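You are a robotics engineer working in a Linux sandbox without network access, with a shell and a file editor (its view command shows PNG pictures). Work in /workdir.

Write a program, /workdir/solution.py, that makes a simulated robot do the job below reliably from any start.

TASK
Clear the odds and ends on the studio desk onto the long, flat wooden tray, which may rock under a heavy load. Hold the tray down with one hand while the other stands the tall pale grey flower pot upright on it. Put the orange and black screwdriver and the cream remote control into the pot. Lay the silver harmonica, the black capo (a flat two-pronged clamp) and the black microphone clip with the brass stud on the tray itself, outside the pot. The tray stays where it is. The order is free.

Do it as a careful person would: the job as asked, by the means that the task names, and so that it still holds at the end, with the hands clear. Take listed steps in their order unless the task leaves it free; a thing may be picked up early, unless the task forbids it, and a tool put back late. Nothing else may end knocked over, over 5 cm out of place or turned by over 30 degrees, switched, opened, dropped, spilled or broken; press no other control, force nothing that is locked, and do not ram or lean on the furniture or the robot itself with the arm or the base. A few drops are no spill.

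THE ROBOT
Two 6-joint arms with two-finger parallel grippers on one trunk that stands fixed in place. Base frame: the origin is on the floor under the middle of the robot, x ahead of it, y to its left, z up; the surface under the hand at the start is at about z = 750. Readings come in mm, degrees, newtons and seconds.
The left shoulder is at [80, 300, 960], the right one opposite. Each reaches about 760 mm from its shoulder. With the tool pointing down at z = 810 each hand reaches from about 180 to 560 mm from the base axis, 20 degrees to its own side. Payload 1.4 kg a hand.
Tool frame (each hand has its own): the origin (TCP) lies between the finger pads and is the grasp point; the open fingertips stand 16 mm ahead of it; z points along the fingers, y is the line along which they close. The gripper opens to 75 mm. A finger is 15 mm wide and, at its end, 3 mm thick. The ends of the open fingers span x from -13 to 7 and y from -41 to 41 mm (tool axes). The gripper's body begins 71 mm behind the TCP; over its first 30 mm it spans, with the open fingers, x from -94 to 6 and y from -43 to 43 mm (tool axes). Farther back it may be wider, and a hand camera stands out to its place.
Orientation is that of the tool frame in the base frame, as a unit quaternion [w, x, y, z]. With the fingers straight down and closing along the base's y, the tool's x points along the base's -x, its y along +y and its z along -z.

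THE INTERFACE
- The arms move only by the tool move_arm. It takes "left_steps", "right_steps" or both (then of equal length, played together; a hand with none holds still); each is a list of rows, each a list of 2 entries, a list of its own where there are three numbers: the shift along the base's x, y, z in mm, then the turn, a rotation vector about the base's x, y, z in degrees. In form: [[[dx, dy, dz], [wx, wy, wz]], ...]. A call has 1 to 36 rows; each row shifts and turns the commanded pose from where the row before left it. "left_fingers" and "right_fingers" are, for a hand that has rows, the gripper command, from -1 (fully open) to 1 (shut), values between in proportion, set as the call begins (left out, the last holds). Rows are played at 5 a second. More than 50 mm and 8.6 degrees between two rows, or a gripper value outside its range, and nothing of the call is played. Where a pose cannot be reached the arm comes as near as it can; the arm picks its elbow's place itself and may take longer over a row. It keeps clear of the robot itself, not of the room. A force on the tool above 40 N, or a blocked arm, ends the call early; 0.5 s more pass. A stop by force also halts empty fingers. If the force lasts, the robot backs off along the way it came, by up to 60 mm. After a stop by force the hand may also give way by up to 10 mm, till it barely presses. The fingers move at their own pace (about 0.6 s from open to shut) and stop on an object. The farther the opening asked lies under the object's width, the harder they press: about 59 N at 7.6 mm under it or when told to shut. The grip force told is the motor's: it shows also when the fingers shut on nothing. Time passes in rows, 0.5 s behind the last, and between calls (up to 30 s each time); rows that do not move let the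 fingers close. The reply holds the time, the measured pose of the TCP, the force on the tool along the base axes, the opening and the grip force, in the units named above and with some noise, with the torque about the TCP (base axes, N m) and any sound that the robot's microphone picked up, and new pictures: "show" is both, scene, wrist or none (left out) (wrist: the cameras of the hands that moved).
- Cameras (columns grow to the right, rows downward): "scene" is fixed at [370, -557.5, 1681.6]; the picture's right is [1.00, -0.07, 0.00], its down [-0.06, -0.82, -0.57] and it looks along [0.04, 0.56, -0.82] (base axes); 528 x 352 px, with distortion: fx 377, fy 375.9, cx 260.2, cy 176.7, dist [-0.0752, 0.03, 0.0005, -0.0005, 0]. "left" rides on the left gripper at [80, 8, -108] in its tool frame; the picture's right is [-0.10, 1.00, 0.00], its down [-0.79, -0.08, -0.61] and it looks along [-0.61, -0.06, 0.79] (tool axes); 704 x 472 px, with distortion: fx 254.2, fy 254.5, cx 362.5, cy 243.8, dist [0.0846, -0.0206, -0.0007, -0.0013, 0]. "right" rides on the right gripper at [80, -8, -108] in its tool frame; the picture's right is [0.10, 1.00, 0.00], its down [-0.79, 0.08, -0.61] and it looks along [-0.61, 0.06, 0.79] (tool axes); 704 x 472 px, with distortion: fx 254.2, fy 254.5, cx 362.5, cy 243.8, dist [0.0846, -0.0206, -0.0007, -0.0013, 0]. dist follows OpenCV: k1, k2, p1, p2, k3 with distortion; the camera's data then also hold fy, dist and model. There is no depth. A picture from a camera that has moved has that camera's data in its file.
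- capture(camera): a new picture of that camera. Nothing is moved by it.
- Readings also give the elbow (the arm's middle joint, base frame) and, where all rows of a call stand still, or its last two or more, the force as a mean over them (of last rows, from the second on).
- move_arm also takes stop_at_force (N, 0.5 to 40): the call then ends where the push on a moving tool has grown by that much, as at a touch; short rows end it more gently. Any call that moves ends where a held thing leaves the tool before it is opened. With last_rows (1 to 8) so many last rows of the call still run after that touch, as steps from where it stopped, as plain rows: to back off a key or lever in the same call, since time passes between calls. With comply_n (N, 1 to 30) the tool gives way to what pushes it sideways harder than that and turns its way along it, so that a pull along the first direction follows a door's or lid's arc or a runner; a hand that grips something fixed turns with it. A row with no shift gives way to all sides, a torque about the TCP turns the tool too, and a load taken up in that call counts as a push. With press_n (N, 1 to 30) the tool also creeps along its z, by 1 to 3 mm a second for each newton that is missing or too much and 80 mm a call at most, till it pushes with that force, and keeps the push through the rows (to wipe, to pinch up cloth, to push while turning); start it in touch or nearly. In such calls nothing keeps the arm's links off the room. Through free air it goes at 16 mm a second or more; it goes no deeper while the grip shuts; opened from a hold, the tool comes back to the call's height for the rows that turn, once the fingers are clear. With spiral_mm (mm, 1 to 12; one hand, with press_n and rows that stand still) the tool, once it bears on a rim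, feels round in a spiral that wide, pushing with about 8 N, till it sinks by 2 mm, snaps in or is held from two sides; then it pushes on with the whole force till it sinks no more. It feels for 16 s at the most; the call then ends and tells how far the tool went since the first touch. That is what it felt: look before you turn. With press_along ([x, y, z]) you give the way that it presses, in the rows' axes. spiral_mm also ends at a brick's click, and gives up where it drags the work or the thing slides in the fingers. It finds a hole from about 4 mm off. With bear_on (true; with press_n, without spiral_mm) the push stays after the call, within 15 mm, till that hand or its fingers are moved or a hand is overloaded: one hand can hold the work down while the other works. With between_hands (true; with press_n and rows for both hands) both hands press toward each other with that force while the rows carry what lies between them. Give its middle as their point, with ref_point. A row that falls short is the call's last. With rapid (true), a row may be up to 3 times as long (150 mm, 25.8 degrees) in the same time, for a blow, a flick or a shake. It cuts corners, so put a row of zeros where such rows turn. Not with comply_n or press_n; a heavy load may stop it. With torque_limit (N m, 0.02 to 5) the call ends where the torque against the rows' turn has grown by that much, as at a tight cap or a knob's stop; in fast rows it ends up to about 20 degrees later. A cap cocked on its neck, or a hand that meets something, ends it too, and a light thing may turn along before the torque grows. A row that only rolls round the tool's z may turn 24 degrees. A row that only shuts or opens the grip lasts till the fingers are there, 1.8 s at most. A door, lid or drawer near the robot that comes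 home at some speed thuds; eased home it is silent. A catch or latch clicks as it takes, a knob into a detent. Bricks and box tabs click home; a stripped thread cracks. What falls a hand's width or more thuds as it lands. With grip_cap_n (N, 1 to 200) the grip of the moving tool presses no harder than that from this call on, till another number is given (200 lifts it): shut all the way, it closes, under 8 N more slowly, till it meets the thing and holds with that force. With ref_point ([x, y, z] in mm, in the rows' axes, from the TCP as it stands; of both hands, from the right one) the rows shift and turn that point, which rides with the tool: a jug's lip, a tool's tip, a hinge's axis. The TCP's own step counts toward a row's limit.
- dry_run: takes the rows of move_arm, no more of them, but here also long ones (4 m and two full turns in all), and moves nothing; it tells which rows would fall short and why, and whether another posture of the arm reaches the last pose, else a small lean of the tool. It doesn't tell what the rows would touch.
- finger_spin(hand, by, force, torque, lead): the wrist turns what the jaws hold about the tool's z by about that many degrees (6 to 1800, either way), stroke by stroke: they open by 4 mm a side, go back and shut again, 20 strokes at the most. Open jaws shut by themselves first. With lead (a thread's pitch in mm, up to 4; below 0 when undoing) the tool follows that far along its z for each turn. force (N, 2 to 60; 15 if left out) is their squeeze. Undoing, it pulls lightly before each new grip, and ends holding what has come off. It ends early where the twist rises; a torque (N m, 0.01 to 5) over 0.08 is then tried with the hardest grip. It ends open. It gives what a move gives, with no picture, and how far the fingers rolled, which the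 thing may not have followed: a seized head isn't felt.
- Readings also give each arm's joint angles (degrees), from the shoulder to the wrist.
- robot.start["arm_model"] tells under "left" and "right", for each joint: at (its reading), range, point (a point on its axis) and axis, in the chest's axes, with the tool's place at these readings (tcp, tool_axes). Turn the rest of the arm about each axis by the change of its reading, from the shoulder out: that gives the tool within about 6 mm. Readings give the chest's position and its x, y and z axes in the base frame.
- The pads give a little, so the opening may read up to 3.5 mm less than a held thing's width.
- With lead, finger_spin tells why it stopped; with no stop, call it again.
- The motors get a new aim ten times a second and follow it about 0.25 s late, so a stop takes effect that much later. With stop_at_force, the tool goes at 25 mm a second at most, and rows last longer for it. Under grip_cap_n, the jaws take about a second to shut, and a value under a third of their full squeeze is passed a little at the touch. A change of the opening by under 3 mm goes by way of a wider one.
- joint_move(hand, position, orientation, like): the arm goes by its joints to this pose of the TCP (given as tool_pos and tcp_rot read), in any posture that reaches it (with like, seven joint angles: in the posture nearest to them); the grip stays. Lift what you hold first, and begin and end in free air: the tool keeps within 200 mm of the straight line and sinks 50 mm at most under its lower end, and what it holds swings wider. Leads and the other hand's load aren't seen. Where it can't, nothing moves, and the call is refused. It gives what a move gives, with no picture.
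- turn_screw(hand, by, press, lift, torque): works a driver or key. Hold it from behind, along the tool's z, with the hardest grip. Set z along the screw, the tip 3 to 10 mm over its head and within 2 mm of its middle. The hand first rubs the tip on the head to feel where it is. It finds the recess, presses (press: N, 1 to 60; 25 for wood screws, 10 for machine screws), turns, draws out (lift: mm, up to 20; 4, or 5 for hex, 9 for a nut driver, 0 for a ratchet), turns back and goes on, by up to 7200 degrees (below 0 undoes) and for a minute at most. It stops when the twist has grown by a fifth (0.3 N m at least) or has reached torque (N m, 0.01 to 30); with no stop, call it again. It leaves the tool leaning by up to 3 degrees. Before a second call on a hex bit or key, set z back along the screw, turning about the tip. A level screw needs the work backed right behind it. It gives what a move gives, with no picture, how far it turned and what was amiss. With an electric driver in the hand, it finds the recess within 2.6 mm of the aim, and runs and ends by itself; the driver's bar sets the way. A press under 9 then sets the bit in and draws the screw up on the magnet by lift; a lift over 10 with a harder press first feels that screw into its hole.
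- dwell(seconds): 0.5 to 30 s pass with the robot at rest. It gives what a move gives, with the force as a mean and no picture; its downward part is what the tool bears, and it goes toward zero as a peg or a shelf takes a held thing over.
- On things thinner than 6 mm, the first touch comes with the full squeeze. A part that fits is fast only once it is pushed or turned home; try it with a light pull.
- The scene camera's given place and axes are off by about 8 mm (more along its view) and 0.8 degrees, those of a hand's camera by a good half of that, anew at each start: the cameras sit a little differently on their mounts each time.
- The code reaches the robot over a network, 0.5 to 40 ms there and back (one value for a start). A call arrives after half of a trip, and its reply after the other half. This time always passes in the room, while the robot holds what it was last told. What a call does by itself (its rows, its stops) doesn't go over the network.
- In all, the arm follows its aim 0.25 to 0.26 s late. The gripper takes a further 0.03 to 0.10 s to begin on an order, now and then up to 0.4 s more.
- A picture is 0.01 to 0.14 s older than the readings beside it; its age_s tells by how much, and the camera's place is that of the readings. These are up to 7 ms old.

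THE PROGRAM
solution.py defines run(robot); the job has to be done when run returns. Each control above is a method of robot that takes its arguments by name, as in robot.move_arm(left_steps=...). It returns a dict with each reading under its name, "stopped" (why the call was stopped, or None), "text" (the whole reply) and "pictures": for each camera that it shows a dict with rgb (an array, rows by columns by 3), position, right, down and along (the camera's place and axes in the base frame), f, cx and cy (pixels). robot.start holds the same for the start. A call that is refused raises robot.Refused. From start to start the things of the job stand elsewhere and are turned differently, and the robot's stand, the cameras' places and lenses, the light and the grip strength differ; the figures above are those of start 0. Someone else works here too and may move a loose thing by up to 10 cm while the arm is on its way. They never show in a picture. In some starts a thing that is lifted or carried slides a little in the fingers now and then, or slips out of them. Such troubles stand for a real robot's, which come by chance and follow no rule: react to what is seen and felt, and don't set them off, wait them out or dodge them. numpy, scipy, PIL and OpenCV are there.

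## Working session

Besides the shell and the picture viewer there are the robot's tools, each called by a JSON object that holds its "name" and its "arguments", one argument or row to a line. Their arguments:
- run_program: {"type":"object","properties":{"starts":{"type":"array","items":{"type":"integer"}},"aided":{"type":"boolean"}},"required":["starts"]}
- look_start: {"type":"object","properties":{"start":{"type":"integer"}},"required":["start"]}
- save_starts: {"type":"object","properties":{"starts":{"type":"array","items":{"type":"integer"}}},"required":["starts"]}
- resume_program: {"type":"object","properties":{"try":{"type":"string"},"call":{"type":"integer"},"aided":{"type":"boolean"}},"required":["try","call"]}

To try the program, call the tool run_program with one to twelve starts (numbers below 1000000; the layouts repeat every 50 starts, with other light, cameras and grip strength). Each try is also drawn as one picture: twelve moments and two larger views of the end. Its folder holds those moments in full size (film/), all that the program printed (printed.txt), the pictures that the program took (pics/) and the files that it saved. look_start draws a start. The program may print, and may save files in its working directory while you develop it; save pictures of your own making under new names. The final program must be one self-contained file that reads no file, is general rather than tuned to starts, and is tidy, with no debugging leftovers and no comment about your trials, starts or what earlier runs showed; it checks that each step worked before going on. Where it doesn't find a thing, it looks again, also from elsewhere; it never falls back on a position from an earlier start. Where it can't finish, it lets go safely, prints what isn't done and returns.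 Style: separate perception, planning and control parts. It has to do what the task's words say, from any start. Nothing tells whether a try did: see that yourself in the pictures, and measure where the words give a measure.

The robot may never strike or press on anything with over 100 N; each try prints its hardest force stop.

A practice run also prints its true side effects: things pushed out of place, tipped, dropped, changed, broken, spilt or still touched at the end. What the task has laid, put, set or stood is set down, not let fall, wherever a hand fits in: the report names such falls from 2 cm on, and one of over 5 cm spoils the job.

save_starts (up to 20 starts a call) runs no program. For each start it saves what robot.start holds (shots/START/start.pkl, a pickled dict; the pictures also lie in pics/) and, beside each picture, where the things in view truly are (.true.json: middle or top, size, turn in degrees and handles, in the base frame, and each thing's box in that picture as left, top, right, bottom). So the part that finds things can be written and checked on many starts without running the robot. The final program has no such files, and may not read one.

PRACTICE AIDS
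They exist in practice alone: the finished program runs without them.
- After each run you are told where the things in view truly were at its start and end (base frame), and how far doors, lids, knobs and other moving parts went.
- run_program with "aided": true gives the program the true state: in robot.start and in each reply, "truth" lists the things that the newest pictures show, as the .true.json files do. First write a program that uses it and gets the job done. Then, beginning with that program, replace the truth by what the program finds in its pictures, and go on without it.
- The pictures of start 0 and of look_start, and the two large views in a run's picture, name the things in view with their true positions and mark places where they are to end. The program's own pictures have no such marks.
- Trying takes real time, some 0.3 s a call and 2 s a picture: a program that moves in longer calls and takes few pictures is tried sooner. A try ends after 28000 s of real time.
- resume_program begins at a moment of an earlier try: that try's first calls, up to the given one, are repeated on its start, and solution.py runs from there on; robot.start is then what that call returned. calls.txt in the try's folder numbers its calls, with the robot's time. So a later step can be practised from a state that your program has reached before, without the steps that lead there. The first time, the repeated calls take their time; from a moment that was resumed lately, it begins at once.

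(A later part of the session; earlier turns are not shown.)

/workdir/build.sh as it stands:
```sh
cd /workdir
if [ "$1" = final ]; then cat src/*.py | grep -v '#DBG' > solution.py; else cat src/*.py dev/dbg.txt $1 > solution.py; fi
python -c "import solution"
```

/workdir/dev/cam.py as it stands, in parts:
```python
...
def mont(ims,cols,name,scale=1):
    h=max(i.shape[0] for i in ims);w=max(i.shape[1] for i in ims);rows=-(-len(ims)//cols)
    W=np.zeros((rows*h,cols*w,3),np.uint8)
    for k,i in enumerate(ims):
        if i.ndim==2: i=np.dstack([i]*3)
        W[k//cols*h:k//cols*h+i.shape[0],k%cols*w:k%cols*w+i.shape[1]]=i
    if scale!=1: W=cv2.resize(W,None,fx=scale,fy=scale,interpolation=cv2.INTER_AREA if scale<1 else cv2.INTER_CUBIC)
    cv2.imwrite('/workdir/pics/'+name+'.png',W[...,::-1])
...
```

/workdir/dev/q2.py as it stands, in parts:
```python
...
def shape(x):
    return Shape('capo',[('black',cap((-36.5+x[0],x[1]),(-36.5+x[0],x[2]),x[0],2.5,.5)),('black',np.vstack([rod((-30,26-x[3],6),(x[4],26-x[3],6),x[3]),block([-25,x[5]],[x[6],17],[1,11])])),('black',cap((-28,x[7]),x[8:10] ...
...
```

```bash
cd /workdir/dev && cat > t8.py <<'E'
import glob,pickle,numpy as np
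for d in ['037_start107','033_start62','033_start64','038_start74']:
    D=pickle.load(open('/workdir/runs/'+d+'/log.pkl','rb'));L=D['log']
    print(d,[(n,h[0],r[h+'_joint angles'][3],np.round(r[h+'_tool_pos']).astype(int).tolist(),round(r[h+'_width'])) for n,r in enumerate(L) for h in ('left','right') if r[h+'_joint angles'][3]<29], {h:D['errs'][-1][h][2].round(1) for h in ('left','right')});del L,D
E
python t8.py; sed -n 1,75p ../src/b_calib.py
```

```text
037_start107 [(182, 'l', 18.8, [488, -110, 1095], 29), (183, 'l', 18.8, [487, -110, 1095], 28)] {'left': np.float64(-0.8), 'right': np.float64(0.1)}
033_start62 [(112, 'r', 18.2, [618, -121, 1002], 8), (113, 'r', 18.2, [618, -121, 1002], 8), (114, 'r', 18.2, [618, -121, 1002], 8), (115, 'r', 17.3, [618, -121, 1002], 8), (116, 'r', 17.3, [618, -121, 1002], 8)] {'left': np.float64(-0.1), 'right': np.float64(-0.5)}
033_start64 [(140, 'l', 20.9, [485, -113, 1126], 33), (141, 'l', 20.9, [485, -113, 1126], 33)] {'left': np.float64(0.0), 'right': np.float64(0.0)}
038_start74 [(461, 'l', 27.0, [466, -60, 1149], 33), (462, 'l', 26.9, [466, -60, 1149], 33)] {'left': np.float64(-0.5), 'right': np.float64(-0.3)}

# =============================================================================
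# Calibration: where the cameras and the fingers truly are
# =============================================================================

# Outline of a finger as its camera sees it (tool axes, y counted from the pad),
# from the outer root over the tip down the back edge; then the carriage's edge.
FINGER_OUTLINE = np.array([[10.8, 20.8, -58.9], [8.1, 23.3, -54.3], [6.9, 7.1, -12.1], [6.9, 2.3, 14.9],
                           [5.3, 0.2, 16.3], [-6.4, -0.3, 14.1], [-39.5, 1.2, -24.2],
                           [9.3, -12.8, -64.8], [9.3, -31.5, -64.7]])
FINGER_EDGES = [(0, 1, 4), (1, 2, 12), (2, 3, 6), (3, 4, 2), (4, 5, 4), (5, 6, 12)]
CARRIAGE_EDGE = (7, 8, 6)
# The tray's upper edges, anticlockwise; its x runs along it and its raised strip is at -y.
TRAY_EDGES = np.array([[[220, 75, 8], [-220, 75, 8]], [[-220, 75, 8], [-220, -50, 8]],
                       [[-220, -75, 14], [220, -75, 14]], [[220, -50, 8], [220, 75, 8]]], float)
MOUNT_SPREAD = np.array([4, 4, 4, 0.3, 0.3, 0.3])


def nominal_mount(hand):
    """The camera's pose in the tool frame as built."""
    s = SIDE[hand]
    axes = [[-0.0976 * s, 0.9952, 0], [-0.7872, -0.0772 * s, -0.6118], [-0.6089, -0.0597 * s, 0.7910]]
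    return Pose([79.8, 7.7 * s, -108], turn(turn_vector(np.transpose(axes))))


def nudged(pose, change):
    return Pose(pose.p + change[:3], turn(change[3:]) @ pose.R)


def outline_pixels(view, camera, points, tangents):
    """Pixels of outline points and the picture normals there."""
    pixels = view.project(points, camera)
    along = unit(view.project(points + 0.01 * tangents, camera) - pixels)
    return pixels, np.stack([along[..., 1], -along[..., 0]], -1)


def finger_outline(view):
    points, tangents = [], []
    for side in (-1, 1):
        for a, b, count in FINGER_EDGES + [CARRIAGE_EDGE] * (side == SIDE[view.hand]):
            run = FINGER_OUTLINE[b] - FINGER_OUTLINE[a]
            shares = (np.arange(count)[:, None] + 0.5) / count * 0.8 + 0.1
            points.append((FINGER_OUTLINE[a] + shares * run + [0, view.opening / 2, 0]) * [1, side, 1])
            tangents.append(np.tile(-side * run * [1, side, 1], (count, 1)))
    return np.vstack(points), np.vstack(tangents)


def fit_mount(views):
    """The camera's pose on the hand, from the outline of the dark open fingers in its pictures."""
    view, nominal = views[0], nominal_mount(views[0].hand)
    light = np.mean([np.sqrt(v.rgb.max(2).astype(np.float32)) for v in views], 0)
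    points, tangents = finger_outline(view)

    def contrast(shifts):
        pixels, normals = outline_pixels(view, nominal, points - shifts[:, None], tangents)
        return np.clip(sample(light, pixels + 2.5 * normals) - sample(light, pixels - 2.5 * normals), -1, 2).mean(1)

    shifts = lattice(*[np.arange(-14, 14.1, 1)] * 3)
    change = np.r_[shifts[np.concatenate([contrast(some) for some in np.array_split(shifts, 20)]).argmax()], 0, 0, 0]
    offsets = np.arange(-4, 4.1, 0.2)
    for _ in range(3):
        pixels, normals = outline_pixels(view, nudged(nominal, change), points, tangents)
        across = pixels[:, None] + offsets[:, None] * normals[:, None]
        rise = sample(light, across + normals[:, None]) ** 2 - sample(light, across - normals[:, None]) ** 2
        edge = across[np.arange(len(points)), rise.argmax(1)]

        def misfit(x):
            off = ((view.project(points, nudged(nominal, x)) - edge) * normals).sum(1)
            return np.r_[off[rise.max(1) > 6] / 0.7, x / MOUNT_SPREAD]

        change = least_squares(misfit, change, loss="soft_l1").x
    return nudged(nominal, change)


def uncovered_pixels(view, mount):
```

```bash
cd /workdir && cp -r src dev/src_038 && sh build.sh final && grep -nE "DBG|note\(|peek\(|truth|open\(|pickle|seen\(|planned\(|log\(self" solution.py; awk 'length>120' solution.py; wc -l solution.py; md5sum solution.py; sed -n 1,40p solution.py; python - <<'E'
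import ast,re
s=open('/workdir/solution.py').read();t=ast.parse(s)
names=set()
for n in ast.walk(t):
    if isinstance(n,(ast.FunctionDef,ast.ClassDef)): names.add(n.name)
    if isinstance(n,(ast.Import,ast.ImportFrom)): names|={(a.asname or a.name) for a in n.names}
for n in t.body:
    if isinstance(n,ast.Assign): names|={x.id for tt in n.targets for x in ast.walk(tt) if isinstance(x,ast.Name)}
print('unused',[n for n in names if len(re.findall(r'\b'+n+r'\b',s))<2])
E
```

```text
2155 solution.py
6f19371ee8697f1ac26cb787da66f2d8  solution.py
"""Clear the studio desk onto the wooden tray.

The file has five parts: the shapes of the robot and the things, calibration,
perception, planning and control.  Lengths are in mm and angles in degrees.
"""
import itertools
from dataclasses import dataclass, field, replace
from functools import cache

import cv2
import numpy as np
from scipy import ndimage
from scipy.optimize import least_squares
from scipy.sparse import coo_matrix
from scipy.sparse.csgraph import connected_components, dijkstra
from scipy.spatial import ConvexHull
from scipy.spatial.transform import Rotation

# =============================================================================
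# Geometry
# =============================================================================

HANDS = ("left", "right")
OTHER = {"left": "right", "right": "left"}
SIDE = {"left": 1, "right": -1}
UP = np.array([0.0, 0.0, 1.0])
TOOL_DOWN = np.diag([-1.0, 1.0, -1.0])
DESK_Z = 750.0
FULL_OPENING = 75.0


class Trouble(Exception):
    """A step did not work."""


def turn(vector):
    """Rotation matrix (or matrices) of a rotation vector."""
    return Rotation.from_rotvec(np.radians(vector)).as_matrix()


unused ['__post_init__', '__matmul__']
```

{"name": "run_program", "arguments": {
  "starts": [40,41,42,43]
}}

```text
start 40: the program ran to its end; ended at 385 s after 148 calls; force stops 0; side effects: none; picture: runs/039_start40/film.png
truly, at the start (base frame, mm): capo middle [574.0, -48.0, 756.0], turned -90.0 degrees; keyboard tray middle [450.0, -10.0, 757.0], turned -90.0 degrees; flower pot middle [620.0, -170.0, 843.0], turned -90.0 degrees; cross screwdriver middle [580.0, 100.0, 765.0], turned -90.0 degrees; remote control middle [376.0, -317.0, 755.0], turned -9.0 degrees; harmonica middle [385.0, 269.0, 760.0], turned -90.0 degrees; microphone clip middle [560.0, 260.0, 765.0], turned -172.0 degrees; fifth c mini keyboard key middle [431.0, 320.0, 767.0], turned to -0.0 degrees (shut 0.0, open 3.0); fourth b mini keyboard key middle [429.0, 338.0, 767.0], turned to -0.0 degrees (shut 0.0, open 3.0); stop key middle [471.0, -323.0, 779.0], slid to -0.0 (shut 0.0, open 3.0); fourth a sharp mini keyboard key middle [448.0, 347.0, 773.0], turned to -0.0 degrees (shut 0.0, open 3.0); fourth a mini keyboard key middle [426.0, 357.0, 767.0], turned to -0.0 degrees (shut 0.0, open 3.0); play key middle [471.0, -351.0, 779.0], slid to -0.0 (shut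 0.0, open 3.0); fourth g sharp mini keyboard key middle [449.0, 365.0, 773.0], turned to -0.0 degrees (shut 0.0, open 3.0); fourth g mini keyboard key middle [426.0, 375.0, 767.0], turned to -0.0 degrees (shut 0.0, open 3.0); record key middle [471.0, -379.0, 779.0], slid to -0.0 (shut 0.0, open 3.0)
truly, at the end (base frame, mm): capo middle [452.0, -171.0, 764.0], turned -91.0 degrees; keyboard tray middle [450.0, -10.0, 757.0], turned -90.0 degrees; flower pot middle [465.0, -52.0, 851.0], turned -83.0 degrees; cross screwdriver middle [465.0, -58.0, 862.0], turned -174.0 degrees; remote control middle [467.0, -52.0, 792.0], turned 101.0 degrees; harmonica middle [459.0, 110.0, 768.0], turned 1.0 degrees; microphone clip middle [447.0, 171.0, 773.0], turned 172.0 degrees; fifth c mini keyboard key middle [431.0, 320.0, 767.0], turned to -0.0 degrees (shut 0.0, open 3.0); fourth b mini keyboard key middle [429.0, 338.0, 767.0], turned to -0.0 degrees (shut 0.0, open 3.0); fourth a mini keyboard key middle [426.0, 357.0, 767.0], turned to -0.0 degrees (shut 0.0, open 3.0); fourth g mini keyboard key middle [426.0, 375.0, 767.0], turned to -0.0 degrees (shut 0.0, open 3.0); fourth a sharp mini keyboard key middle [448.0, 347.0, 773.0], turned to -0.0 degrees (shut 0.0, open 3.0); stop key middle [471.0, -323.0, 779.0], slid to -0.0 (shut 0.0, open 3.0); fourth g sharp mini keyboard key middle [449.0, 365.0, 773.0], turned to -0.0 degrees (shut 0.0, open 3.0); play key middle [471.0, -351.0, 779.0], slid to -0.0 (shut 0.0, open 3.0); fourth f mini keyboard key middle [431.0, 394.0, 767.0], turned to -0.0 degrees (shut 0.0, open 3.0)
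truly, parts that move: fifth c mini keyboard key turns from 0 (shut) to 3 (open) degrees: -0 at the start, -0 to -0 on the way, -0 at the end; fourth b mini keyboard key turns from 0 (shut) to 3 (open) degrees: -0 at the start, -0 to -0 on the way, -0 at the end; stop key slides from 0 (shut) to 3 (open) mm: -0 at the start, -0 to -0 on the way, -0 at the end; fourth a sharp mini keyboard key turns from 0 (shut) to 3 (open) degrees: -0 at the start, -0 to -0 on the way, -0 at the end; fourth a mini keyboard key turns from 0 (shut) to 3 (open) degrees: -0 at the start, -0 to -0 on the way, -0 at the end; play key slides from 0 (shut) to 3 (open) mm: -0 at the start, -0 to -0 on the way, -0 at the end; fourth g sharp mini keyboard key turns from 0 (shut) to 3 (open) degrees: -0 at the start, -0 to -0 on the way, -0 at the end; fourth g mini keyboard key turns from 0 (shut) to 3 (open) degrees: -0 at the start, -0 to -0 on the way, -0 at the end
Everything is on the tray.

start 41: the program ran to its end; ended at 358 s after 145 calls; force stops 0; side effects: none; picture: runs/039_start41/film.png
truly, at the start (base frame, mm): capo middle [524.0, 2.0, 756.0], turned -90.0 degrees; keyboard tray middle [400.0, 40.0, 757.0], turned -90.0 degrees; flower pot middle [570.0, -120.0, 843.0], turned -90.0 degrees; cross screwdriver middle [530.0, 150.0, 765.0], turned -90.0 degrees; remote control middle [331.0, -297.0, 755.0], turned 179.0 degrees; harmonica middle [335.0, 319.0, 760.0], turned -90.0 degrees; microphone clip middle [540.0, 313.0, 765.0], turned -96.0 degrees; play key middle [421.0, -301.0, 779.0], slid to -0.0 (shut 0.0, open 3.0); stop key middle [421.0, -273.0, 779.0], slid to -0.0 (shut 0.0, open 3.0); record key middle [421.0, -329.0, 779.0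], slid to -0.0 (shut 0.0, open 3.0); arm key middle [472.0, -301.0, 779.0], slid to -0.0 (shut 0.0, open 3.0); solo key middle [472.0, -273.0, 779.0], slid to -0.0 (shut 0.0, open 3.0); rewind key middle [472.0, -329.0, 779.0], slid to -0.0 (shut 0.0, open 3.0); transport controller middle [465.0, -285.0, 763.0], turned -90.0 degrees; fifth c mini keyboard key middle [381.0, 370.0, 767.0], turned to -0.0 degrees (shut 0.0, open 3.0); transport controller master fader middle [493.0, -241.0, 784.0], slid to 67.5 (shut 0.0, open 90.0)
truly, at the end (base frame, mm): capo middle [403.0, -117.0, 764.0], turned -89.0 degrees; keyboard tray middle [400.0, 39.0, 757.0], turned -90.0 degrees; flower pot middle [418.0, 5.0, 851.0], turned -88.0 degrees; cross screwdriver middle [419.0, 10.0, 863.0], turned 170.0 degrees; remote control middle [420.0, 5.0, 791.0], turned 93.0 degrees; harmonica middle [409.0, 160.0, 768.0], turned -1.0 degrees; microphone clip middle [399.0, 221.0, 773.0], turned -97.0 degrees; fifth c mini keyboard key middle [381.0, 370.0, 767.0], turned to -0.0 degrees (shut 0.0, open 3.0); play key middle [421.0, -301.0, 779.0], slid to -0.0 (shut 0.0, open 3.0); stop key middle [421.0, -273.0, 779.0], slid to -0.0 (shut 0.0, open 3.0); record key middle [421.0, -329.0, 779.0], slid to -0.0 (shut 0.0, open 3.0); fourth b mini keyboard key middle [379.0, 388.0, 767.0], turned to -0.0 degrees (shut 0.0, open 3.0); boom microphone middle [330.0, -467.0, 1113.0], turned to -0.0 degrees (shut -15.0, open 30.0); fourth a sharp mini keyboard key middle [398.0, 397.0, 773.0], turned to -0.0 degrees (shut 0.0, open 3.0); fourth a mini keyboard key middle [376.0, 407.0, 767.0], turned to -0.0 degrees (shut 0.0, open 3.0); fourth g sharp mini keyboard key middle [399.0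, 415.0, 773.0], turned to -0.0 degrees (shut 0.0, open 3.0)
truly, parts that move: play key slides from 0 (shut) to 3 (open) mm: -0 at the start, -0 to -0 on the way, -0 at the end; stop key slides from 0 (shut) to 3 (open) mm: -0 at the start, -0 to -0 on the way, -0 at the end; record key slides from 0 (shut) to 3 (open) mm: -0 at the start, -0 to -0 on the way, -0 at the end; arm key slides from 0 (shut) to 3 (open) mm: -0 at the start, -0 to -0 on the way, -0 at the end; solo key slides from 0 (shut) to 3 (open) mm: -0 at the start, -0 to -0 on the way, -0 at the end; rewind key slides from 0 (shut) to 3 (open) mm: -0 at the start, -0 to -0 on the way, -0 at the end; fifth c mini keyboard key turns from 0 (shut) to 3 (open) degrees: -0 at the start, -0 to -0 on the way, -0 at the end; transport controller master fader slides from 0 (shut) to 90 (open) mm: 67.5 at the start, 67.5 to 67.5 on the way, 67.5 at the end
Everything is on the tray.

start 42: the program ran to its end; ended at 371 s after 148 calls; force stops 0; side effects: none; picture: runs/039_start42/film.png
truly, at the start (base frame, mm): capo middle [574.0, -98.0, 756.0], turned -90.0 degrees; keyboard tray middle [450.0, -60.0, 757.0], turned -90.0 degrees; flower pot middle [620.0, -220.0, 843.0], turned -90.0 degrees; cross screwdriver middle [572.0, 63.0, 765.0], turned -100.0 degrees; remote control middle [382.0, -390.0, 755.0], turned 2.0 degrees; harmonica middle [385.0, 219.0, 760.0], turned -90.0 degrees; microphone clip middle [562.0, 218.0, 765.0], turned -98.0 degrees; fourth a mini keyboard key middle [426.0, 307.0, 767.0], turned to -0.0 degrees (shut 0.0, open 3.0); fourth b mini keyboard key middle [429.0, 288.0, 767.0], turned to -0.0 degrees (shut 0.0, open 3.0); fourth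 a sharp mini keyboard key middle [448.0, 297.0, 773.0], turned to -0.0 degrees (shut 0.0, open 3.0); fourth g mini keyboard key middle [426.0, 325.0, 767.0], turned to -0.0 degrees (shut 0.0, open 3.0); fourth g sharp mini keyboard key middle [449.0, 315.0, 773.0], turned to -0.0 degrees (shut 0.0, open 3.0); fifth c mini keyboard key middle [431.0, 270.0, 767.0], turned to -0.0 degrees (shut 0.0, open 3.0); fourth f sharp mini keyboard key middle [450.0, 333.0, 773.0], turned to -0.0 degrees (shut 0.0, open 3.0); fourth f mini keyboard key middle [431.0, 344.0, 767.0], turned to -0.0 degrees (shut 0.0, open 3.0); fourth e mini keyboard key middle [431.0, 359.0, 767.0], turned to -0.0 degrees (shut 0.0, open 3.0)
truly, at the end (base frame, mm): capo middle [450.0, -221.0, 764.0], turned -90.0 degrees; keyboard tray middle [451.0, -60.0, 757.0], turned -90.0 degrees; flower pot middle [468.0, -97.0, 851.0], turned -79.0 degrees; cross screwdriver middle [467.0, -102.0, 862.0], turned 177.0 degrees; harmonica middle [458.0, 62.0, 768.0], turned 0.0 degrees; microphone clip middle [446.0, 123.0, 773.0], turned -87.0 degrees; fourth a mini keyboard key middle [426.0, 307.0, 767.0], turned to -0.0 degrees (shut 0.0, open 3.0); fourth b mini keyboard key middle [429.0, 288.0, 767.0], turned to -0.0 degrees (shut 0.0, open 3.0); fourth g mini keyboard key middle [426.0, 325.0, 767.0], turned to -0.0 degrees (shut 0.0, open 3.0); fifth c mini keyboard key middle [431.0, 270.0, 767.0], turned to -0.0 degrees (shut 0.0, open 3.0); fourth f mini keyboard key middle [431.0, 344.0, 767.0], turned to -0.0 degrees (shut 0.0, open 3.0); fourth a sharp mini keyboard key middle [448.0, 297.0, 773.0], turned to -0.0 degrees (shut 0.0, open 3.0); fourth e mini keyboard key middle [431.0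, 359.0, 767.0], turned to -0.0 degrees (shut 0.0, open 3.0); fourth g sharp mini keyboard key middle [449.0, 315.0, 773.0], turned to -0.0 degrees (shut 0.0, open 3.0); fourth f sharp mini keyboard key middle [450.0, 333.0, 773.0], turned to -0.0 degrees (shut 0.0, open 3.0); fourth d mini keyboard key middle [428.0, 379.0, 767.0], turned to -0.0 degrees (shut 0.0, open 3.0)
truly, parts that move: fourth a mini keyboard key turns from 0 (shut) to 3 (open) degrees: -0 at the start, -0 to -0 on the way, -0 at the end; fourth b mini keyboard key turns from 0 (shut) to 3 (open) degrees: -0 at the start, -0 to -0 on the way, -0 at the end; fourth a sharp mini keyboard key turns from 0 (shut) to 3 (open) degrees: -0 at the start, -0 to -0 on the way, -0 at the end; fourth g mini keyboard key turns from 0 (shut) to 3 (open) degrees: -0 at the start, -0 to -0 on the way, -0 at the end; fourth g sharp mini keyboard key turns from 0 (shut) to 3 (open) degrees: -0 at the start, -0 to -0 on the way, -0 at the end; fifth c mini keyboard key turns from 0 (shut) to 3 (open) degrees: -0 at the start, -0 to -0 on the way, -0 at the end; fourth f sharp mini keyboard key turns from 0 (shut) to 3 (open) degrees: -0 at the start, -0 to -0 on the way, -0 at the end; fourth f mini keyboard key turns from 0 (shut) to 3 (open) degrees: -0 at the start, -0 to -0 on the way, -0 at the end
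Everything is on the tray.

start 43: the program ran to its end; ended at 418 s after 163 calls; force stops 0; side effects: none; picture: runs/039_start43/film.png
truly, at the start (base frame, mm): capo middle [624.0, 2.0, 756.0], turned -90.0 degrees; keyboard tray middle [500.0, 40.0, 757.0], turned -90.0 degrees; flower pot middle [670.0, -120.0, 843.0], turned -90.0 degrees; cross screwdriver middle [630.0, 150.0, 765.0], turned -90.0 degrees; remote control middle [428.0, -341.0, 755.0], turned -14.0 degrees; harmonica middle [435.0, 319.0, 760.0], turned -90.0 degrees; microphone clip middle [621.0, 301.0, 765.0], turned 87.0 degrees; play key middle [521.0, -301.0, 779.0], slid to -0.0 (shut 0.0, open 3.0); stop key middle [521.0, -273.0, 779.0], slid to -0.0 (shut 0.0, open 3.0); record key middle [521.0, -329.0, 779.0], slid to -0.0 (shut 0.0, open 3.0); fifth c mini keyboard key middle [481.0, 370.0, 767.0], turned to -0.0 degrees (shut 0.0, open 3.0); fourth b mini keyboard key middle [479.0, 388.0, 767.0], turned to -0.0 degrees (shut 0.0, open 3.0); fourth a mini keyboard key middle [476.0, 407.0, 767.0], turned to -0.0 degrees (shut 0.0, open 3.0); fourth a sharp mini keyboard key middle [498.0, 397.0, 773.0], turned to -0.0 degrees (shut 0.0, open 3.0); fourth g mini keyboard key middle [476.0, 425.0, 767.0], turned to -0.0 degrees (shut 0.0, open 3.0); fourth g sharp mini keyboard key middle [499.0, 415.0, 773.0], turned to -0.0 degrees (shut 0.0, open 3.0)
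truly, at the end (base frame, mm): capo middle [514.0, 94.0, 764.0], turned -2.0 degrees; keyboard tray middle [501.0, 40.0, 757.0], turned -90.0 degrees; flower pot middle [510.0, -32.0, 851.0], turned -71.0 degrees; cross screwdriver middle [546.0, -38.0, 865.0], turned 155.0 degrees; harmonica middle [506.0, 160.0, 768.0], turned 0.0 degrees; microphone clip middle [501.0, 220.0, 773.0], turned 89.0 degrees; fifth c mini keyboard key middle [481.0, 370.0, 767.0], turned to -0.0 degrees (shut 0.0, open 3.0); stop key middle [521.0, -273.0, 779.0], slid to -0.0 (shut 0.0, open 3.0); play key middle [521.0, -301.0, 779.0], slid to -0.0 (shut 0.0, open 3.0); fourth b mini keyboard key middle [479.0, 388.0, 767.0], turned to -0.0 degrees (shut 0.0, open 3.0); sixth a piano key middle [356.0, -288.0, 668.0], turned to -0.0 degrees (shut 0.0, open 4.0); sixth g piano key middle [356.0, -265.0, 668.0], turned to -0.0 degrees (shut 0.0, open 4.0); record key middle [521.0, -329.0, 779.0], slid to -0.0 (shut 0.0, open 3.0); sixth b piano key middle [364.0, -313.0, 669.0], turned to -0.0 degrees (shut 0.0, open 4.0); sixth g sharp piano key middle [406.0, -277.0, 682.0], turned to -0.0 degrees (shut 0.0, open 4.0); sixth a sharp piano key middle [406.0, -300.0, 682.0], turned to -0.0 degrees (shut 0.0, open 4.0)
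truly, parts that move: play key slides from 0 (shut) to 3 (open) mm: -0 at the start, -0 to -0 on the way, -0 at the end; stop key slides from 0 (shut) to 3 (open) mm: -0 at the start, -0 to -0 on the way, -0 at the end; record key slides from 0 (shut) to 3 (open) mm: -0 at the start, -0 to -0 on the way, -0 at the end; fifth c mini keyboard key turns from 0 (shut) to 3 (open) degrees: -0 at the start, -0 to -0 on the way, -0 at the end; fourth b mini keyboard key turns from 0 (shut) to 3 (open) degrees: -0 at the start, -0 to -0 on the way, -0 at the end; fourth a mini keyboard key turns from 0 (shut) to 3 (open) degrees: -0 at the start, -0 to -0 on the way, -0 at the end; fourth a sharp mini keyboard key turns from 0 (shut) to 3 (open) degrees: -0 at the start, -0 to -0 on the way, -0 at the end; fourth g mini keyboard key turns from 0 (shut) to 3 (open) degrees: -0 at the start, -0 to -0 on the way, -0 at the end
Trouble: a move was stopped in row 9 (left hand): the held thing left the tool.
Everything is on the tray.
```

```bash
cd /workdir && ls runs/039_start42/film | tr '\n' ' '; ls runs/039_start42/pics | grep png | tail -14 | tr '\n' ' '; echo; grep -n "bear_on" -A16 runs/039_start42/calls.txt | cut -c1-170; cat runs/039_start42/pics/$(ls runs/039_start42/pics | grep json | tail -1) | tr -d ' \n' | cut -c1-400; grep -n "def mont" -A8 dev/cam.py
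```

```text
00_0s.png 01_18s.png 02_62s.png 03_86s.png 04_105s.png 05_126s.png 06_149s.png 07_178s.png 08_217s.png 09_276s.png 10_326s.png 11_371s.png 124_left.png 125_right.png 135_left.png 143_right.png 144_left.png 145_right.png 149_left.png 150_right.png 151_left.png 160_right.png 172_right.png 174_right.png 177_left.png 181_right.png 
{"position":[387.7,-283.2,1011.0],"right":[-0.1062,0.973,0.2045],"down":[0.8187,-0.0311,0.5733],"along":[0.5643,0.2284,-0.7934],"f":254.2,"cx":362.5,"cy":243.8,"fy":254.5,"dist":[0.0846,-0.0206,-0.0007,-0.0013,0],"model":"radial","age_s":0.075}
23:def mont(ims,cols,name,scale=1):
24-    h=max(i.shape[0] for i in ims);w=max(i.shape[1] for i in ims);rows=-(-len(ims)//cols)
25-    W=np.zeros((rows*h,cols*w,3),np.uint8)
26-    for k,i in enumerate(ims):
27-        if i.ndim==2: i=np.dstack([i]*3)
28-        W[k//cols*h:k//cols*h+i.shape[0],k%cols*w:k%cols*w+i.shape[1]]=i
29-    if scale!=1: W=cv2.resize(W,None,fx=scale,fy=scale,interpolation=cv2.INTER_AREA if scale<1 else cv2.INTER_CUBIC)
30-    cv2.imwrite('/workdir/pics/'+name+'.png',W[...,::-1])
31-def box(im,c,t,col=(0,255,0)):
```

```bash
cd /workdir && sed -n 70,90p runs/039_start42/calls.txt | cut -c1-100; cat > dev/endv.py <<'E'
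"""run:potx,poty ... : the last own picture from most nearly above the pot, and the last film frame"""
import sys,glob,json,os; sys.path.insert(0,'/workdir/dev')
import cv2,numpy as np
from cam import mont
top,bottom=[],[]
for a in sys.argv[1:]:
    run,xy=a.split(':');p=np.r_[eval(xy),943.];d=glob.glob('/workdir/runs/'+run)[0]
    fs=sorted(glob.glob(d+'/pics/*t.png'))[-9:];best=[]
    for f in fs:
        c=json.load(open(f[:-3]+'json'));v=p-c['position'];best.append((np.hypot(*v[:2])/abs(v[2]),f,c,v))
    _,f,c,v=min(best,key=lambda b:b[0]);u=np.int32([c['cx']+254*v@c['right']/(v@c['along']),c['cy']+254*v@c['down']/(v@c['along'])])
    o=np.clip(u-150,0,[404,172]);im=cv2.imread(f)[o[1]:o[1]+300,o[0]:o[0]+300,::-1].copy();cv2.putText(im,run[4:]+' '+os.path.basename(f)[:5],(5,20),0,.6,(255,0,0),2);top.append(im)
    im=cv2.imread(sorted(glob.glob(d+'/film/*.png'))[-1])[...,::-1];h,w=im.shape[:2];bottom.append(cv2.resize(im[int(h*.17):int(h*.92),int(w*.25):int(w*.75)],(300,300),interpolation=cv2.INTER_AREA))
mont(top+bottom,len(top),'a')
E
python dev/endv.py 039_start40:465,-52 039_start41:418,5 039_start42:468,-97 039_start43:510,-32
```

```text
70 175.9 s move_arm
71 177.3 s move_arm
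72 178.4 s move_arm
73 179.6 s move_arm
74 181.3 s move_arm
75 182.8 s move_arm
76 184.9 s move_arm
77 189.5 s move_arm
78 190.9 s move_arm
79 195.2 s move_arm
80 196.1 s move_arm
81 197.9 s move_arm
82 199.6 s move_arm
83 201.9 s move_arm
84 203.1 s move_arm
85 207.1 s move_arm
86 209.4 s move_arm
87 216.8 s move_arm
88 219.8 s move_arm
89 221.5 s move_arm
90 222.6 s move_arm
```

View /workdir/pics/a.png

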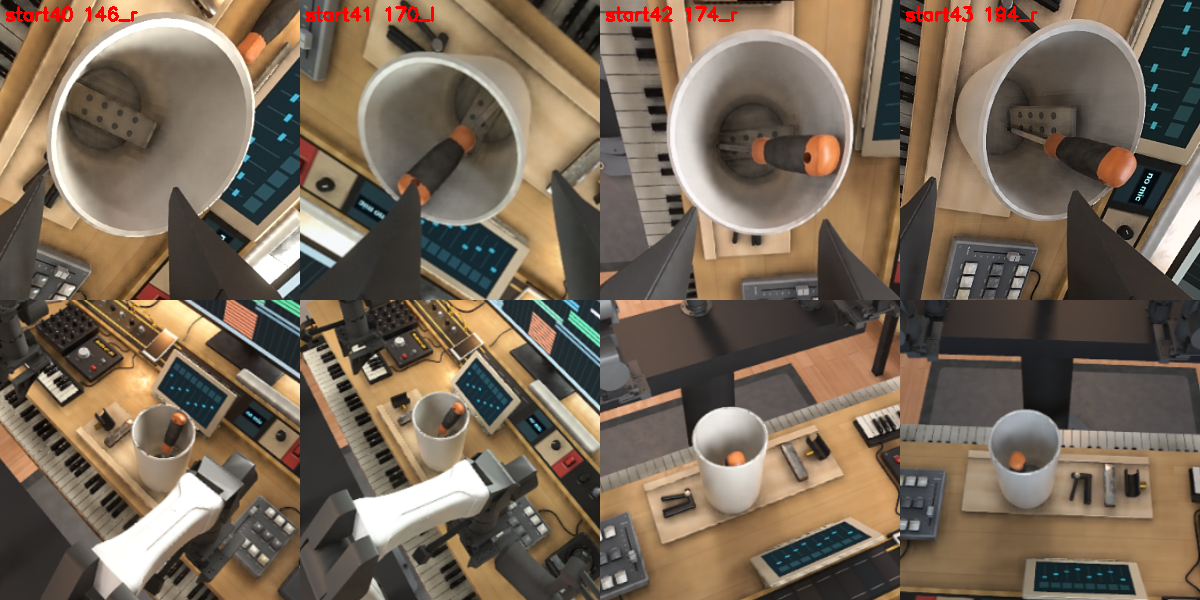

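{"name": "run_program", "arguments": {
  "starts": [44,45,46]
}}

```text
start 44: the program ran to its end; ended at 600 s after 228 calls; force stops 0; side effects: none; picture: runs/040_start44/film.png
truly, at the start (base frame, mm): capo middle [574.0, 2.0, 756.0], turned -90.0 degrees; keyboard tray middle [450.0, 40.0, 757.0], turned -90.0 degrees; flower pot middle [620.0, -120.0, 843.0], turned -90.0 degrees; cross screwdriver middle [580.0, 150.0, 765.0], turned -90.0 degrees; remote control middle [391.0, -312.0, 755.0], turned -13.0 degrees; harmonica middle [408.0, 313.0, 760.0], turned 3.0 degrees; microphone clip middle [622.0, 293.0, 773.0], turned 65.0 degrees; play key middle [471.0, -301.0, 779.0], slid to -0.0 (shut 0.0, open 3.0); stop key middle [471.0, -273.0, 779.0], slid to -0.0 (shut 0.0, open 3.0); record key middle [471.0, -329.0, 779.0], slid to -0.0 (shut 0.0, open 3.0); fifth c mini keyboard key middle [431.0, 370.0, 767.0], turned to -0.0 degrees (shut 0.0, open 3.0); fourth b mini keyboard key middle [429.0, 388.0, 767.0], turned to -0.0 degrees (shut 0.0, open 3.0); fourth a sharp mini keyboard key middle [448.0, 397.0, 773.0], turned to -0.0 degrees (shut 0.0, open 3.0); fourth a mini keyboard key middle [426.0, 407.0, 767.0], turned to -0.0 degrees (shut 0.0, open 3.0); arm key middle [522.0, -301.0, 779.0], slid to -0.0 (shut 0.0, open 3.0); solo key middle [522.0, -273.0, 779.0], slid to -0.0 (shut 0.0, open 3.0)
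truly, at the end (base frame, mm): capo middle [465.0, -111.0, 764.0], turned -104.0 degrees; keyboard tray middle [450.0, 40.0, 757.0], turned -90.0 degrees; flower pot middle [466.0, -2.0, 851.0], turned -80.0 degrees; cross screwdriver middle [483.0, -3.0, 860.0], turned -172.0 degrees; harmonica middle [459.0, 160.0, 768.0], turned 3.0 degrees; microphone clip middle [450.0, 220.0, 773.0], turned 85.0 degrees; fifth c mini keyboard key middle [431.0, 370.0, 767.0], turned to -0.0 degrees (shut 0.0, open 3.0); fourth b mini keyboard key middle [429.0, 388.0, 767.0], turned to -0.0 degrees (shut 0.0, open 3.0); play key middle [471.0, -301.0, 779.0], slid to -0.0 (shut 0.0, open 3.0); stop key middle [471.0, -273.0, 779.0], slid to -0.0 (shut 0.0, open 3.0); record key middle [471.0, -329.0, 779.0], slid to -0.0 (shut 0.0, open 3.0); fourth a mini keyboard key middle [426.0, 407.0, 767.0], turned to -0.0 degrees (shut 0.0, open 3.0); fourth a sharp mini keyboard key middle [448.0, 397.0, 773.0], turned to -0.0 degrees (shut 0.0, open 3.0); boom microphone middle [410.0, -472.0, 1113.0], turned to -0.0 degrees (shut -15.0, open 30.0); fourth g mini keyboard key middle [426.0, 425.0, 767.0], turned to -0.0 degrees (shut 0.0, open 3.0); fourth g sharp mini keyboard key middle [449.0, 415.0, 773.0], turned to -0.0 degrees (shut 0.0, open 3.0)
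truly, parts that move: play key slides from 0 (shut) to 3 (open) mm: -0 at the start, -0 to -0 on the way, -0 at the end; stop key slides from 0 (shut) to 3 (open) mm: -0 at the start, -0 to -0 on the way, -0 at the end; record key slides from 0 (shut) to 3 (open) mm: -0 at the start, -0 to -0 on the way, -0 at the end; fifth c mini keyboard key turns from 0 (shut) to 3 (open) degrees: -0 at the start, -0 to -0 on the way, -0 at the end; fourth b mini keyboard key turns from 0 (shut) to 3 (open) degrees: -0 at the start, -0 to -0 on the way, -0 at the end; fourth a sharp mini keyboard key turns from 0 (shut) to 3 (open) degrees: -0 at the start, -0 to -0 on the way, -0 at the end; fourth a mini keyboard key turns from 0 (shut) to 3 (open) degrees: -0 at the start, -0 to -0 on the way, -0 at the end; arm key slides from 0 (shut) to 3 (open) mm: -0 at the start, -0 to -0 on the way, -0 at the end
Trouble: something was moved as the hand reached for the microphone clip.
Trouble: something was moved as the hand reached for the microphone clip.
Trouble: something was moved as the hand reached for the microphone clip.
Trouble: something was moved as the hand reached for the microphone clip.
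Trouble: something was moved as the hand reached for the microphone clip.
Trouble: the fingers closed to 29 mm on the microphone clip, not to 51.
Everything is on the tray.

start 45: the program ran to its end; ended at 354 s after 143 calls; force stops 0; side effects: none; picture: runs/040_start45/film.png
truly, at the start (base frame, mm): capo middle [524.0, 2.0, 756.0], turned -90.0 degrees; keyboard tray middle [400.0, 40.0, 757.0], turned -90.0 degrees; flower pot middle [570.0, -120.0, 843.0], turned -90.0 degrees; cross screwdriver middle [530.0, 150.0, 765.0], turned -90.0 degrees; remote control middle [339.0, -254.0, 755.0], turned 4.0 degrees; harmonica middle [353.0, 318.0, 760.0], turned -176.0 degrees; microphone clip middle [523.0, 307.0, 765.0], turned 14.0 degrees; play key middle [421.0, -301.0, 779.0], slid to -0.0 (shut 0.0, open 3.0); record key middle [421.0, -329.0, 779.0], slid to -0.0 (shut 0.0, open 3.0); stop key middle [421.0, -273.0, 779.0], slid to -0.0 (shut 0.0, open 3.0); arm key middle [472.0, -301.0, 779.0], slid to -0.0 (shut 0.0, open 3.0); rewind key middle [472.0, -329.0, 779.0], slid to -0.0 (shut 0.0, open 3.0); solo key middle [472.0, -273.0, 779.0], slid to -0.0 (shut 0.0, open 3.0); transport controller middle [465.0, -285.0, 763.0], turned -90.0 degrees; fifth c mini keyboard key middle [381.0, 370.0, 767.0], turned to -0.0 degrees (shut 0.0, open 3.0); fourth a sharp mini keyboard key middle [398.0, 397.0, 773.0], turned to -0.0 degrees (shut 0.0, open 3.0)
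truly, at the end (base frame, mm): capo middle [401.0, -119.0, 764.0], turned -87.0 degrees; keyboard tray middle [400.0, 40.0, 757.0], turned -90.0 degrees; flower pot middle [416.0, 12.0, 851.0], turned -69.0 degrees; cross screwdriver middle [416.0, 15.0, 862.0], turned 179.0 degrees; harmonica middle [408.0, 160.0, 768.0], turned -176.0 degrees; microphone clip middle [399.0, 221.0, 773.0], turned -1.0 degrees; play key middle [421.0, -301.0, 779.0], slid to -0.0 (shut 0.0, open 3.0); stop key middle [421.0, -273.0, 779.0], slid to -0.0 (shut 0.0, open 3.0); record key middle [421.0, -329.0, 779.0], slid to -0.0 (shut 0.0, open 3.0); fifth c mini keyboard key middle [381.0, 370.0, 767.0], turned to -0.0 degrees (shut 0.0, open 3.0); fourth b mini keyboard key middle [379.0, 388.0, 767.0], turned to -0.0 degrees (shut 0.0, open 3.0); boom microphone middle [328.0, -467.0, 1113.0], turned to -0.0 degrees (shut -15.0, open 30.0); fourth a mini keyboard key middle [376.0, 407.0, 767.0], turned to -0.0 degrees (shut 0.0, open 3.0); fourth a sharp mini keyboard key middle [398.0, 397.0, 773.0], turned to -0.0 degrees (shut 0.0, open 3.0); fourth g sharp mini keyboard key middle [399.0, 415.0, 773.0], turned to -0.0 degrees (shut 0.0, open 3.0); fourth g mini keyboard key middle [376.0, 425.0, 767.0], turned to -0.0 degrees (shut 0.0, open 3.0)
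truly, parts that move: play key slides from 0 (shut) to 3 (open) mm: -0 at the start, -0 to -0 on the way, -0 at the end; record key slides from 0 (shut) to 3 (open) mm: -0 at the start, -0 to -0 on the way, -0 at the end; stop key slides from 0 (shut) to 3 (open) mm: -0 at the start, -0 to -0 on the way, -0 at the end; arm key slides from 0 (shut) to 3 (open) mm: -0 at the start, -0 to -0 on the way, -0 at the end; rewind key slides from 0 (shut) to 3 (open) mm: -0 at the start, -0 to -0 on the way, -0 at the end; solo key slides from 0 (shut) to 3 (open) mm: -0 at the start, -0 to -0 on the way, -0 at the end; fifth c mini keyboard key turns from 0 (shut) to 3 (open) degrees: -0 at the start, -0 to -0 on the way, -0 at the end; fourth a sharp mini keyboard key turns from 0 (shut) to 3 (open) degrees: -0 at the start, -0 to -0 on the way, -0 at the end
Everything is on the tray.

start 46: the program ran to its end; ended at 371 s after 150 calls; force stops 0; side effects: none; picture: runs/040_start46/film.png
truly, at the start (base frame, mm): capo middle [574.0, -98.0, 756.0], turned -90.0 degrees; keyboard tray middle [450.0, -60.0, 757.0], turned -90.0 degrees; flower pot middle [620.0, -220.0, 843.0], turned -90.0 degrees; cross screwdriver middle [580.0, 50.0, 765.0], turned -90.0 degrees; remote control middle [373.0, -411.0, 755.0], turned -172.0 degrees; harmonica middle [388.0, 204.0, 760.0], turned -2.0 degrees; microphone clip middle [500.0, 202.0, 765.0], turned -90.0 degrees; fourth a mini keyboard key middle [426.0, 307.0, 767.0], turned to -0.0 degrees (shut 0.0, open 3.0); fourth b mini keyboard key middle [429.0, 288.0, 767.0], turned to -0.0 degrees (shut 0.0, open 3.0); fourth a sharp mini keyboard key middle [448.0, 297.0, 773.0], turned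 to -0.0 degrees (shut 0.0, open 3.0); fourth g mini keyboard key middle [426.0, 325.0, 767.0], turned to -0.0 degrees (shut 0.0, open 3.0); fourth g sharp mini keyboard key middle [449.0, 315.0, 773.0], turned to -0.0 degrees (shut 0.0, open 3.0); fifth c mini keyboard key middle [431.0, 270.0, 767.0], turned to -0.0 degrees (shut 0.0, open 3.0); fourth f sharp mini keyboard key middle [450.0, 333.0, 773.0], turned to -0.0 degrees (shut 0.0, open 3.0); fourth f mini keyboard key middle [431.0, 344.0, 767.0], turned to -0.0 degrees (shut 0.0, open 3.0); fourth e mini keyboard key middle [431.0, 359.0, 767.0], turned to -0.0 degrees (shut 0.0, open 3.0)
truly, at the end (base frame, mm): capo middle [451.0, -222.0, 764.0], turned -90.0 degrees; keyboard tray middle [451.0, -60.0, 757.0], turned -90.0 degrees; flower pot middle [466.0, -92.0, 851.0], turned -78.0 degrees; cross screwdriver middle [470.0, -89.0, 860.0], turned -178.0 degrees; harmonica middle [463.0, 119.0, 768.0], turned -2.0 degrees; microphone clip middle [449.0, 49.0, 773.0], turned -91.0 degrees; fourth a mini keyboard key middle [426.0, 307.0, 767.0], turned to -0.0 degrees (shut 0.0, open 3.0); fourth b mini keyboard key middle [429.0, 288.0, 767.0], turned to -0.0 degrees (shut 0.0, open 3.0); fourth g mini keyboard key middle [426.0, 325.0, 767.0], turned to -0.0 degrees (shut 0.0, open 3.0); fifth c mini keyboard key middle [431.0, 270.0, 767.0], turned to -0.0 degrees (shut 0.0, open 3.0); fourth f mini keyboard key middle [431.0, 344.0, 767.0], turned to -0.0 degrees (shut 0.0, open 3.0); fourth a sharp mini keyboard key middle [448.0, 297.0, 773.0], turned to -0.0 degrees (shut 0.0, open 3.0); fourth g sharp mini keyboard key middle [449.0, 315.0, 773.0], turned to -0.0 degrees (shut 0.0, open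 3.0); fourth e mini keyboard key middle [431.0, 359.0, 767.0], turned to -0.0 degrees (shut 0.0, open 3.0); fourth f sharp mini keyboard key middle [450.0, 333.0, 773.0], turned to -0.0 degrees (shut 0.0, open 3.0); fourth d mini keyboard key middle [428.0, 379.0, 767.0], turned to -0.0 degrees (shut 0.0, open 3.0)
truly, parts that move: fourth a mini keyboard key turns from 0 (shut) to 3 (open) degrees: -0 at the start, -0 to -0 on the way, -0 at the end; fourth b mini keyboard key turns from 0 (shut) to 3 (open) degrees: -0 at the start, -0 to -0 on the way, -0 at the end; fourth a sharp mini keyboard key turns from 0 (shut) to 3 (open) degrees: -0 at the start, -0 to -0 on the way, -0 at the end; fourth g mini keyboard key turns from 0 (shut) to 3 (open) degrees: -0 at the start, -0 to -0 on the way, -0 at the end; fourth g sharp mini keyboard key turns from 0 (shut) to 3 (open) degrees: -0 at the start, -0 to -0 on the way, -0 at the end; fifth c mini keyboard key turns from 0 (shut) to 3 (open) degrees: -0 at the start, -0 to -0 on the way, -0 at the end; fourth f sharp mini keyboard key turns from 0 (shut) to 3 (open) degrees: -0 at the start, -0 to -0 on the way, -0 at the end; fourth f mini keyboard key turns from 0 (shut) to 3 (open) degrees: -0 at the start, -0 to -0 on the way, -0 at the end
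Everything is on the tray.
```

```bash
cd /workdir && python dev/endv.py 040_start44:466,-2 040_start45:416,12 040_start46:466,-92 && cp pics/a.png pics/b.png && python - <<'E'
import sys,glob,json,os; sys.path.insert(0,'/workdir/dev')
import cv2,numpy as np
from cam import mont
ims=[];p=np.array([622,293,770.])
for f in sorted(glob.glob('runs/040_start44/pics/*t.png')):
    c=json.load(open(f[:-3]+'json'));v=p-c['position']
    if v@c['along']<50 or np.linalg.norm(v)>330: continue
    u=np.int32([c['cx']+254*v@c['right']/(v@c['along']),c['cy']+254*v@c['down']/(v@c['along'])])
    if not(0<u[0]<704 and 0<u[1]<400): continue
    o=np.clip(u-75,0,[704-150,472-150]);im=cv2.resize(cv2.imread(f)[o[1]:o[1]+150,o[0]:o[0]+150,::-1],None,fx=2,fy=2,interpolation=cv2.INTER_CUBIC);im=np.uint8(255*(im/255.)**.6);cv2.putText(im,os.path.basename(f)[:5],(5,20),0,.6,(255,0,0),2);ims.append(im)
print(len(ims));mont(ims[:8],4,'a')
E
```

```text
25
```

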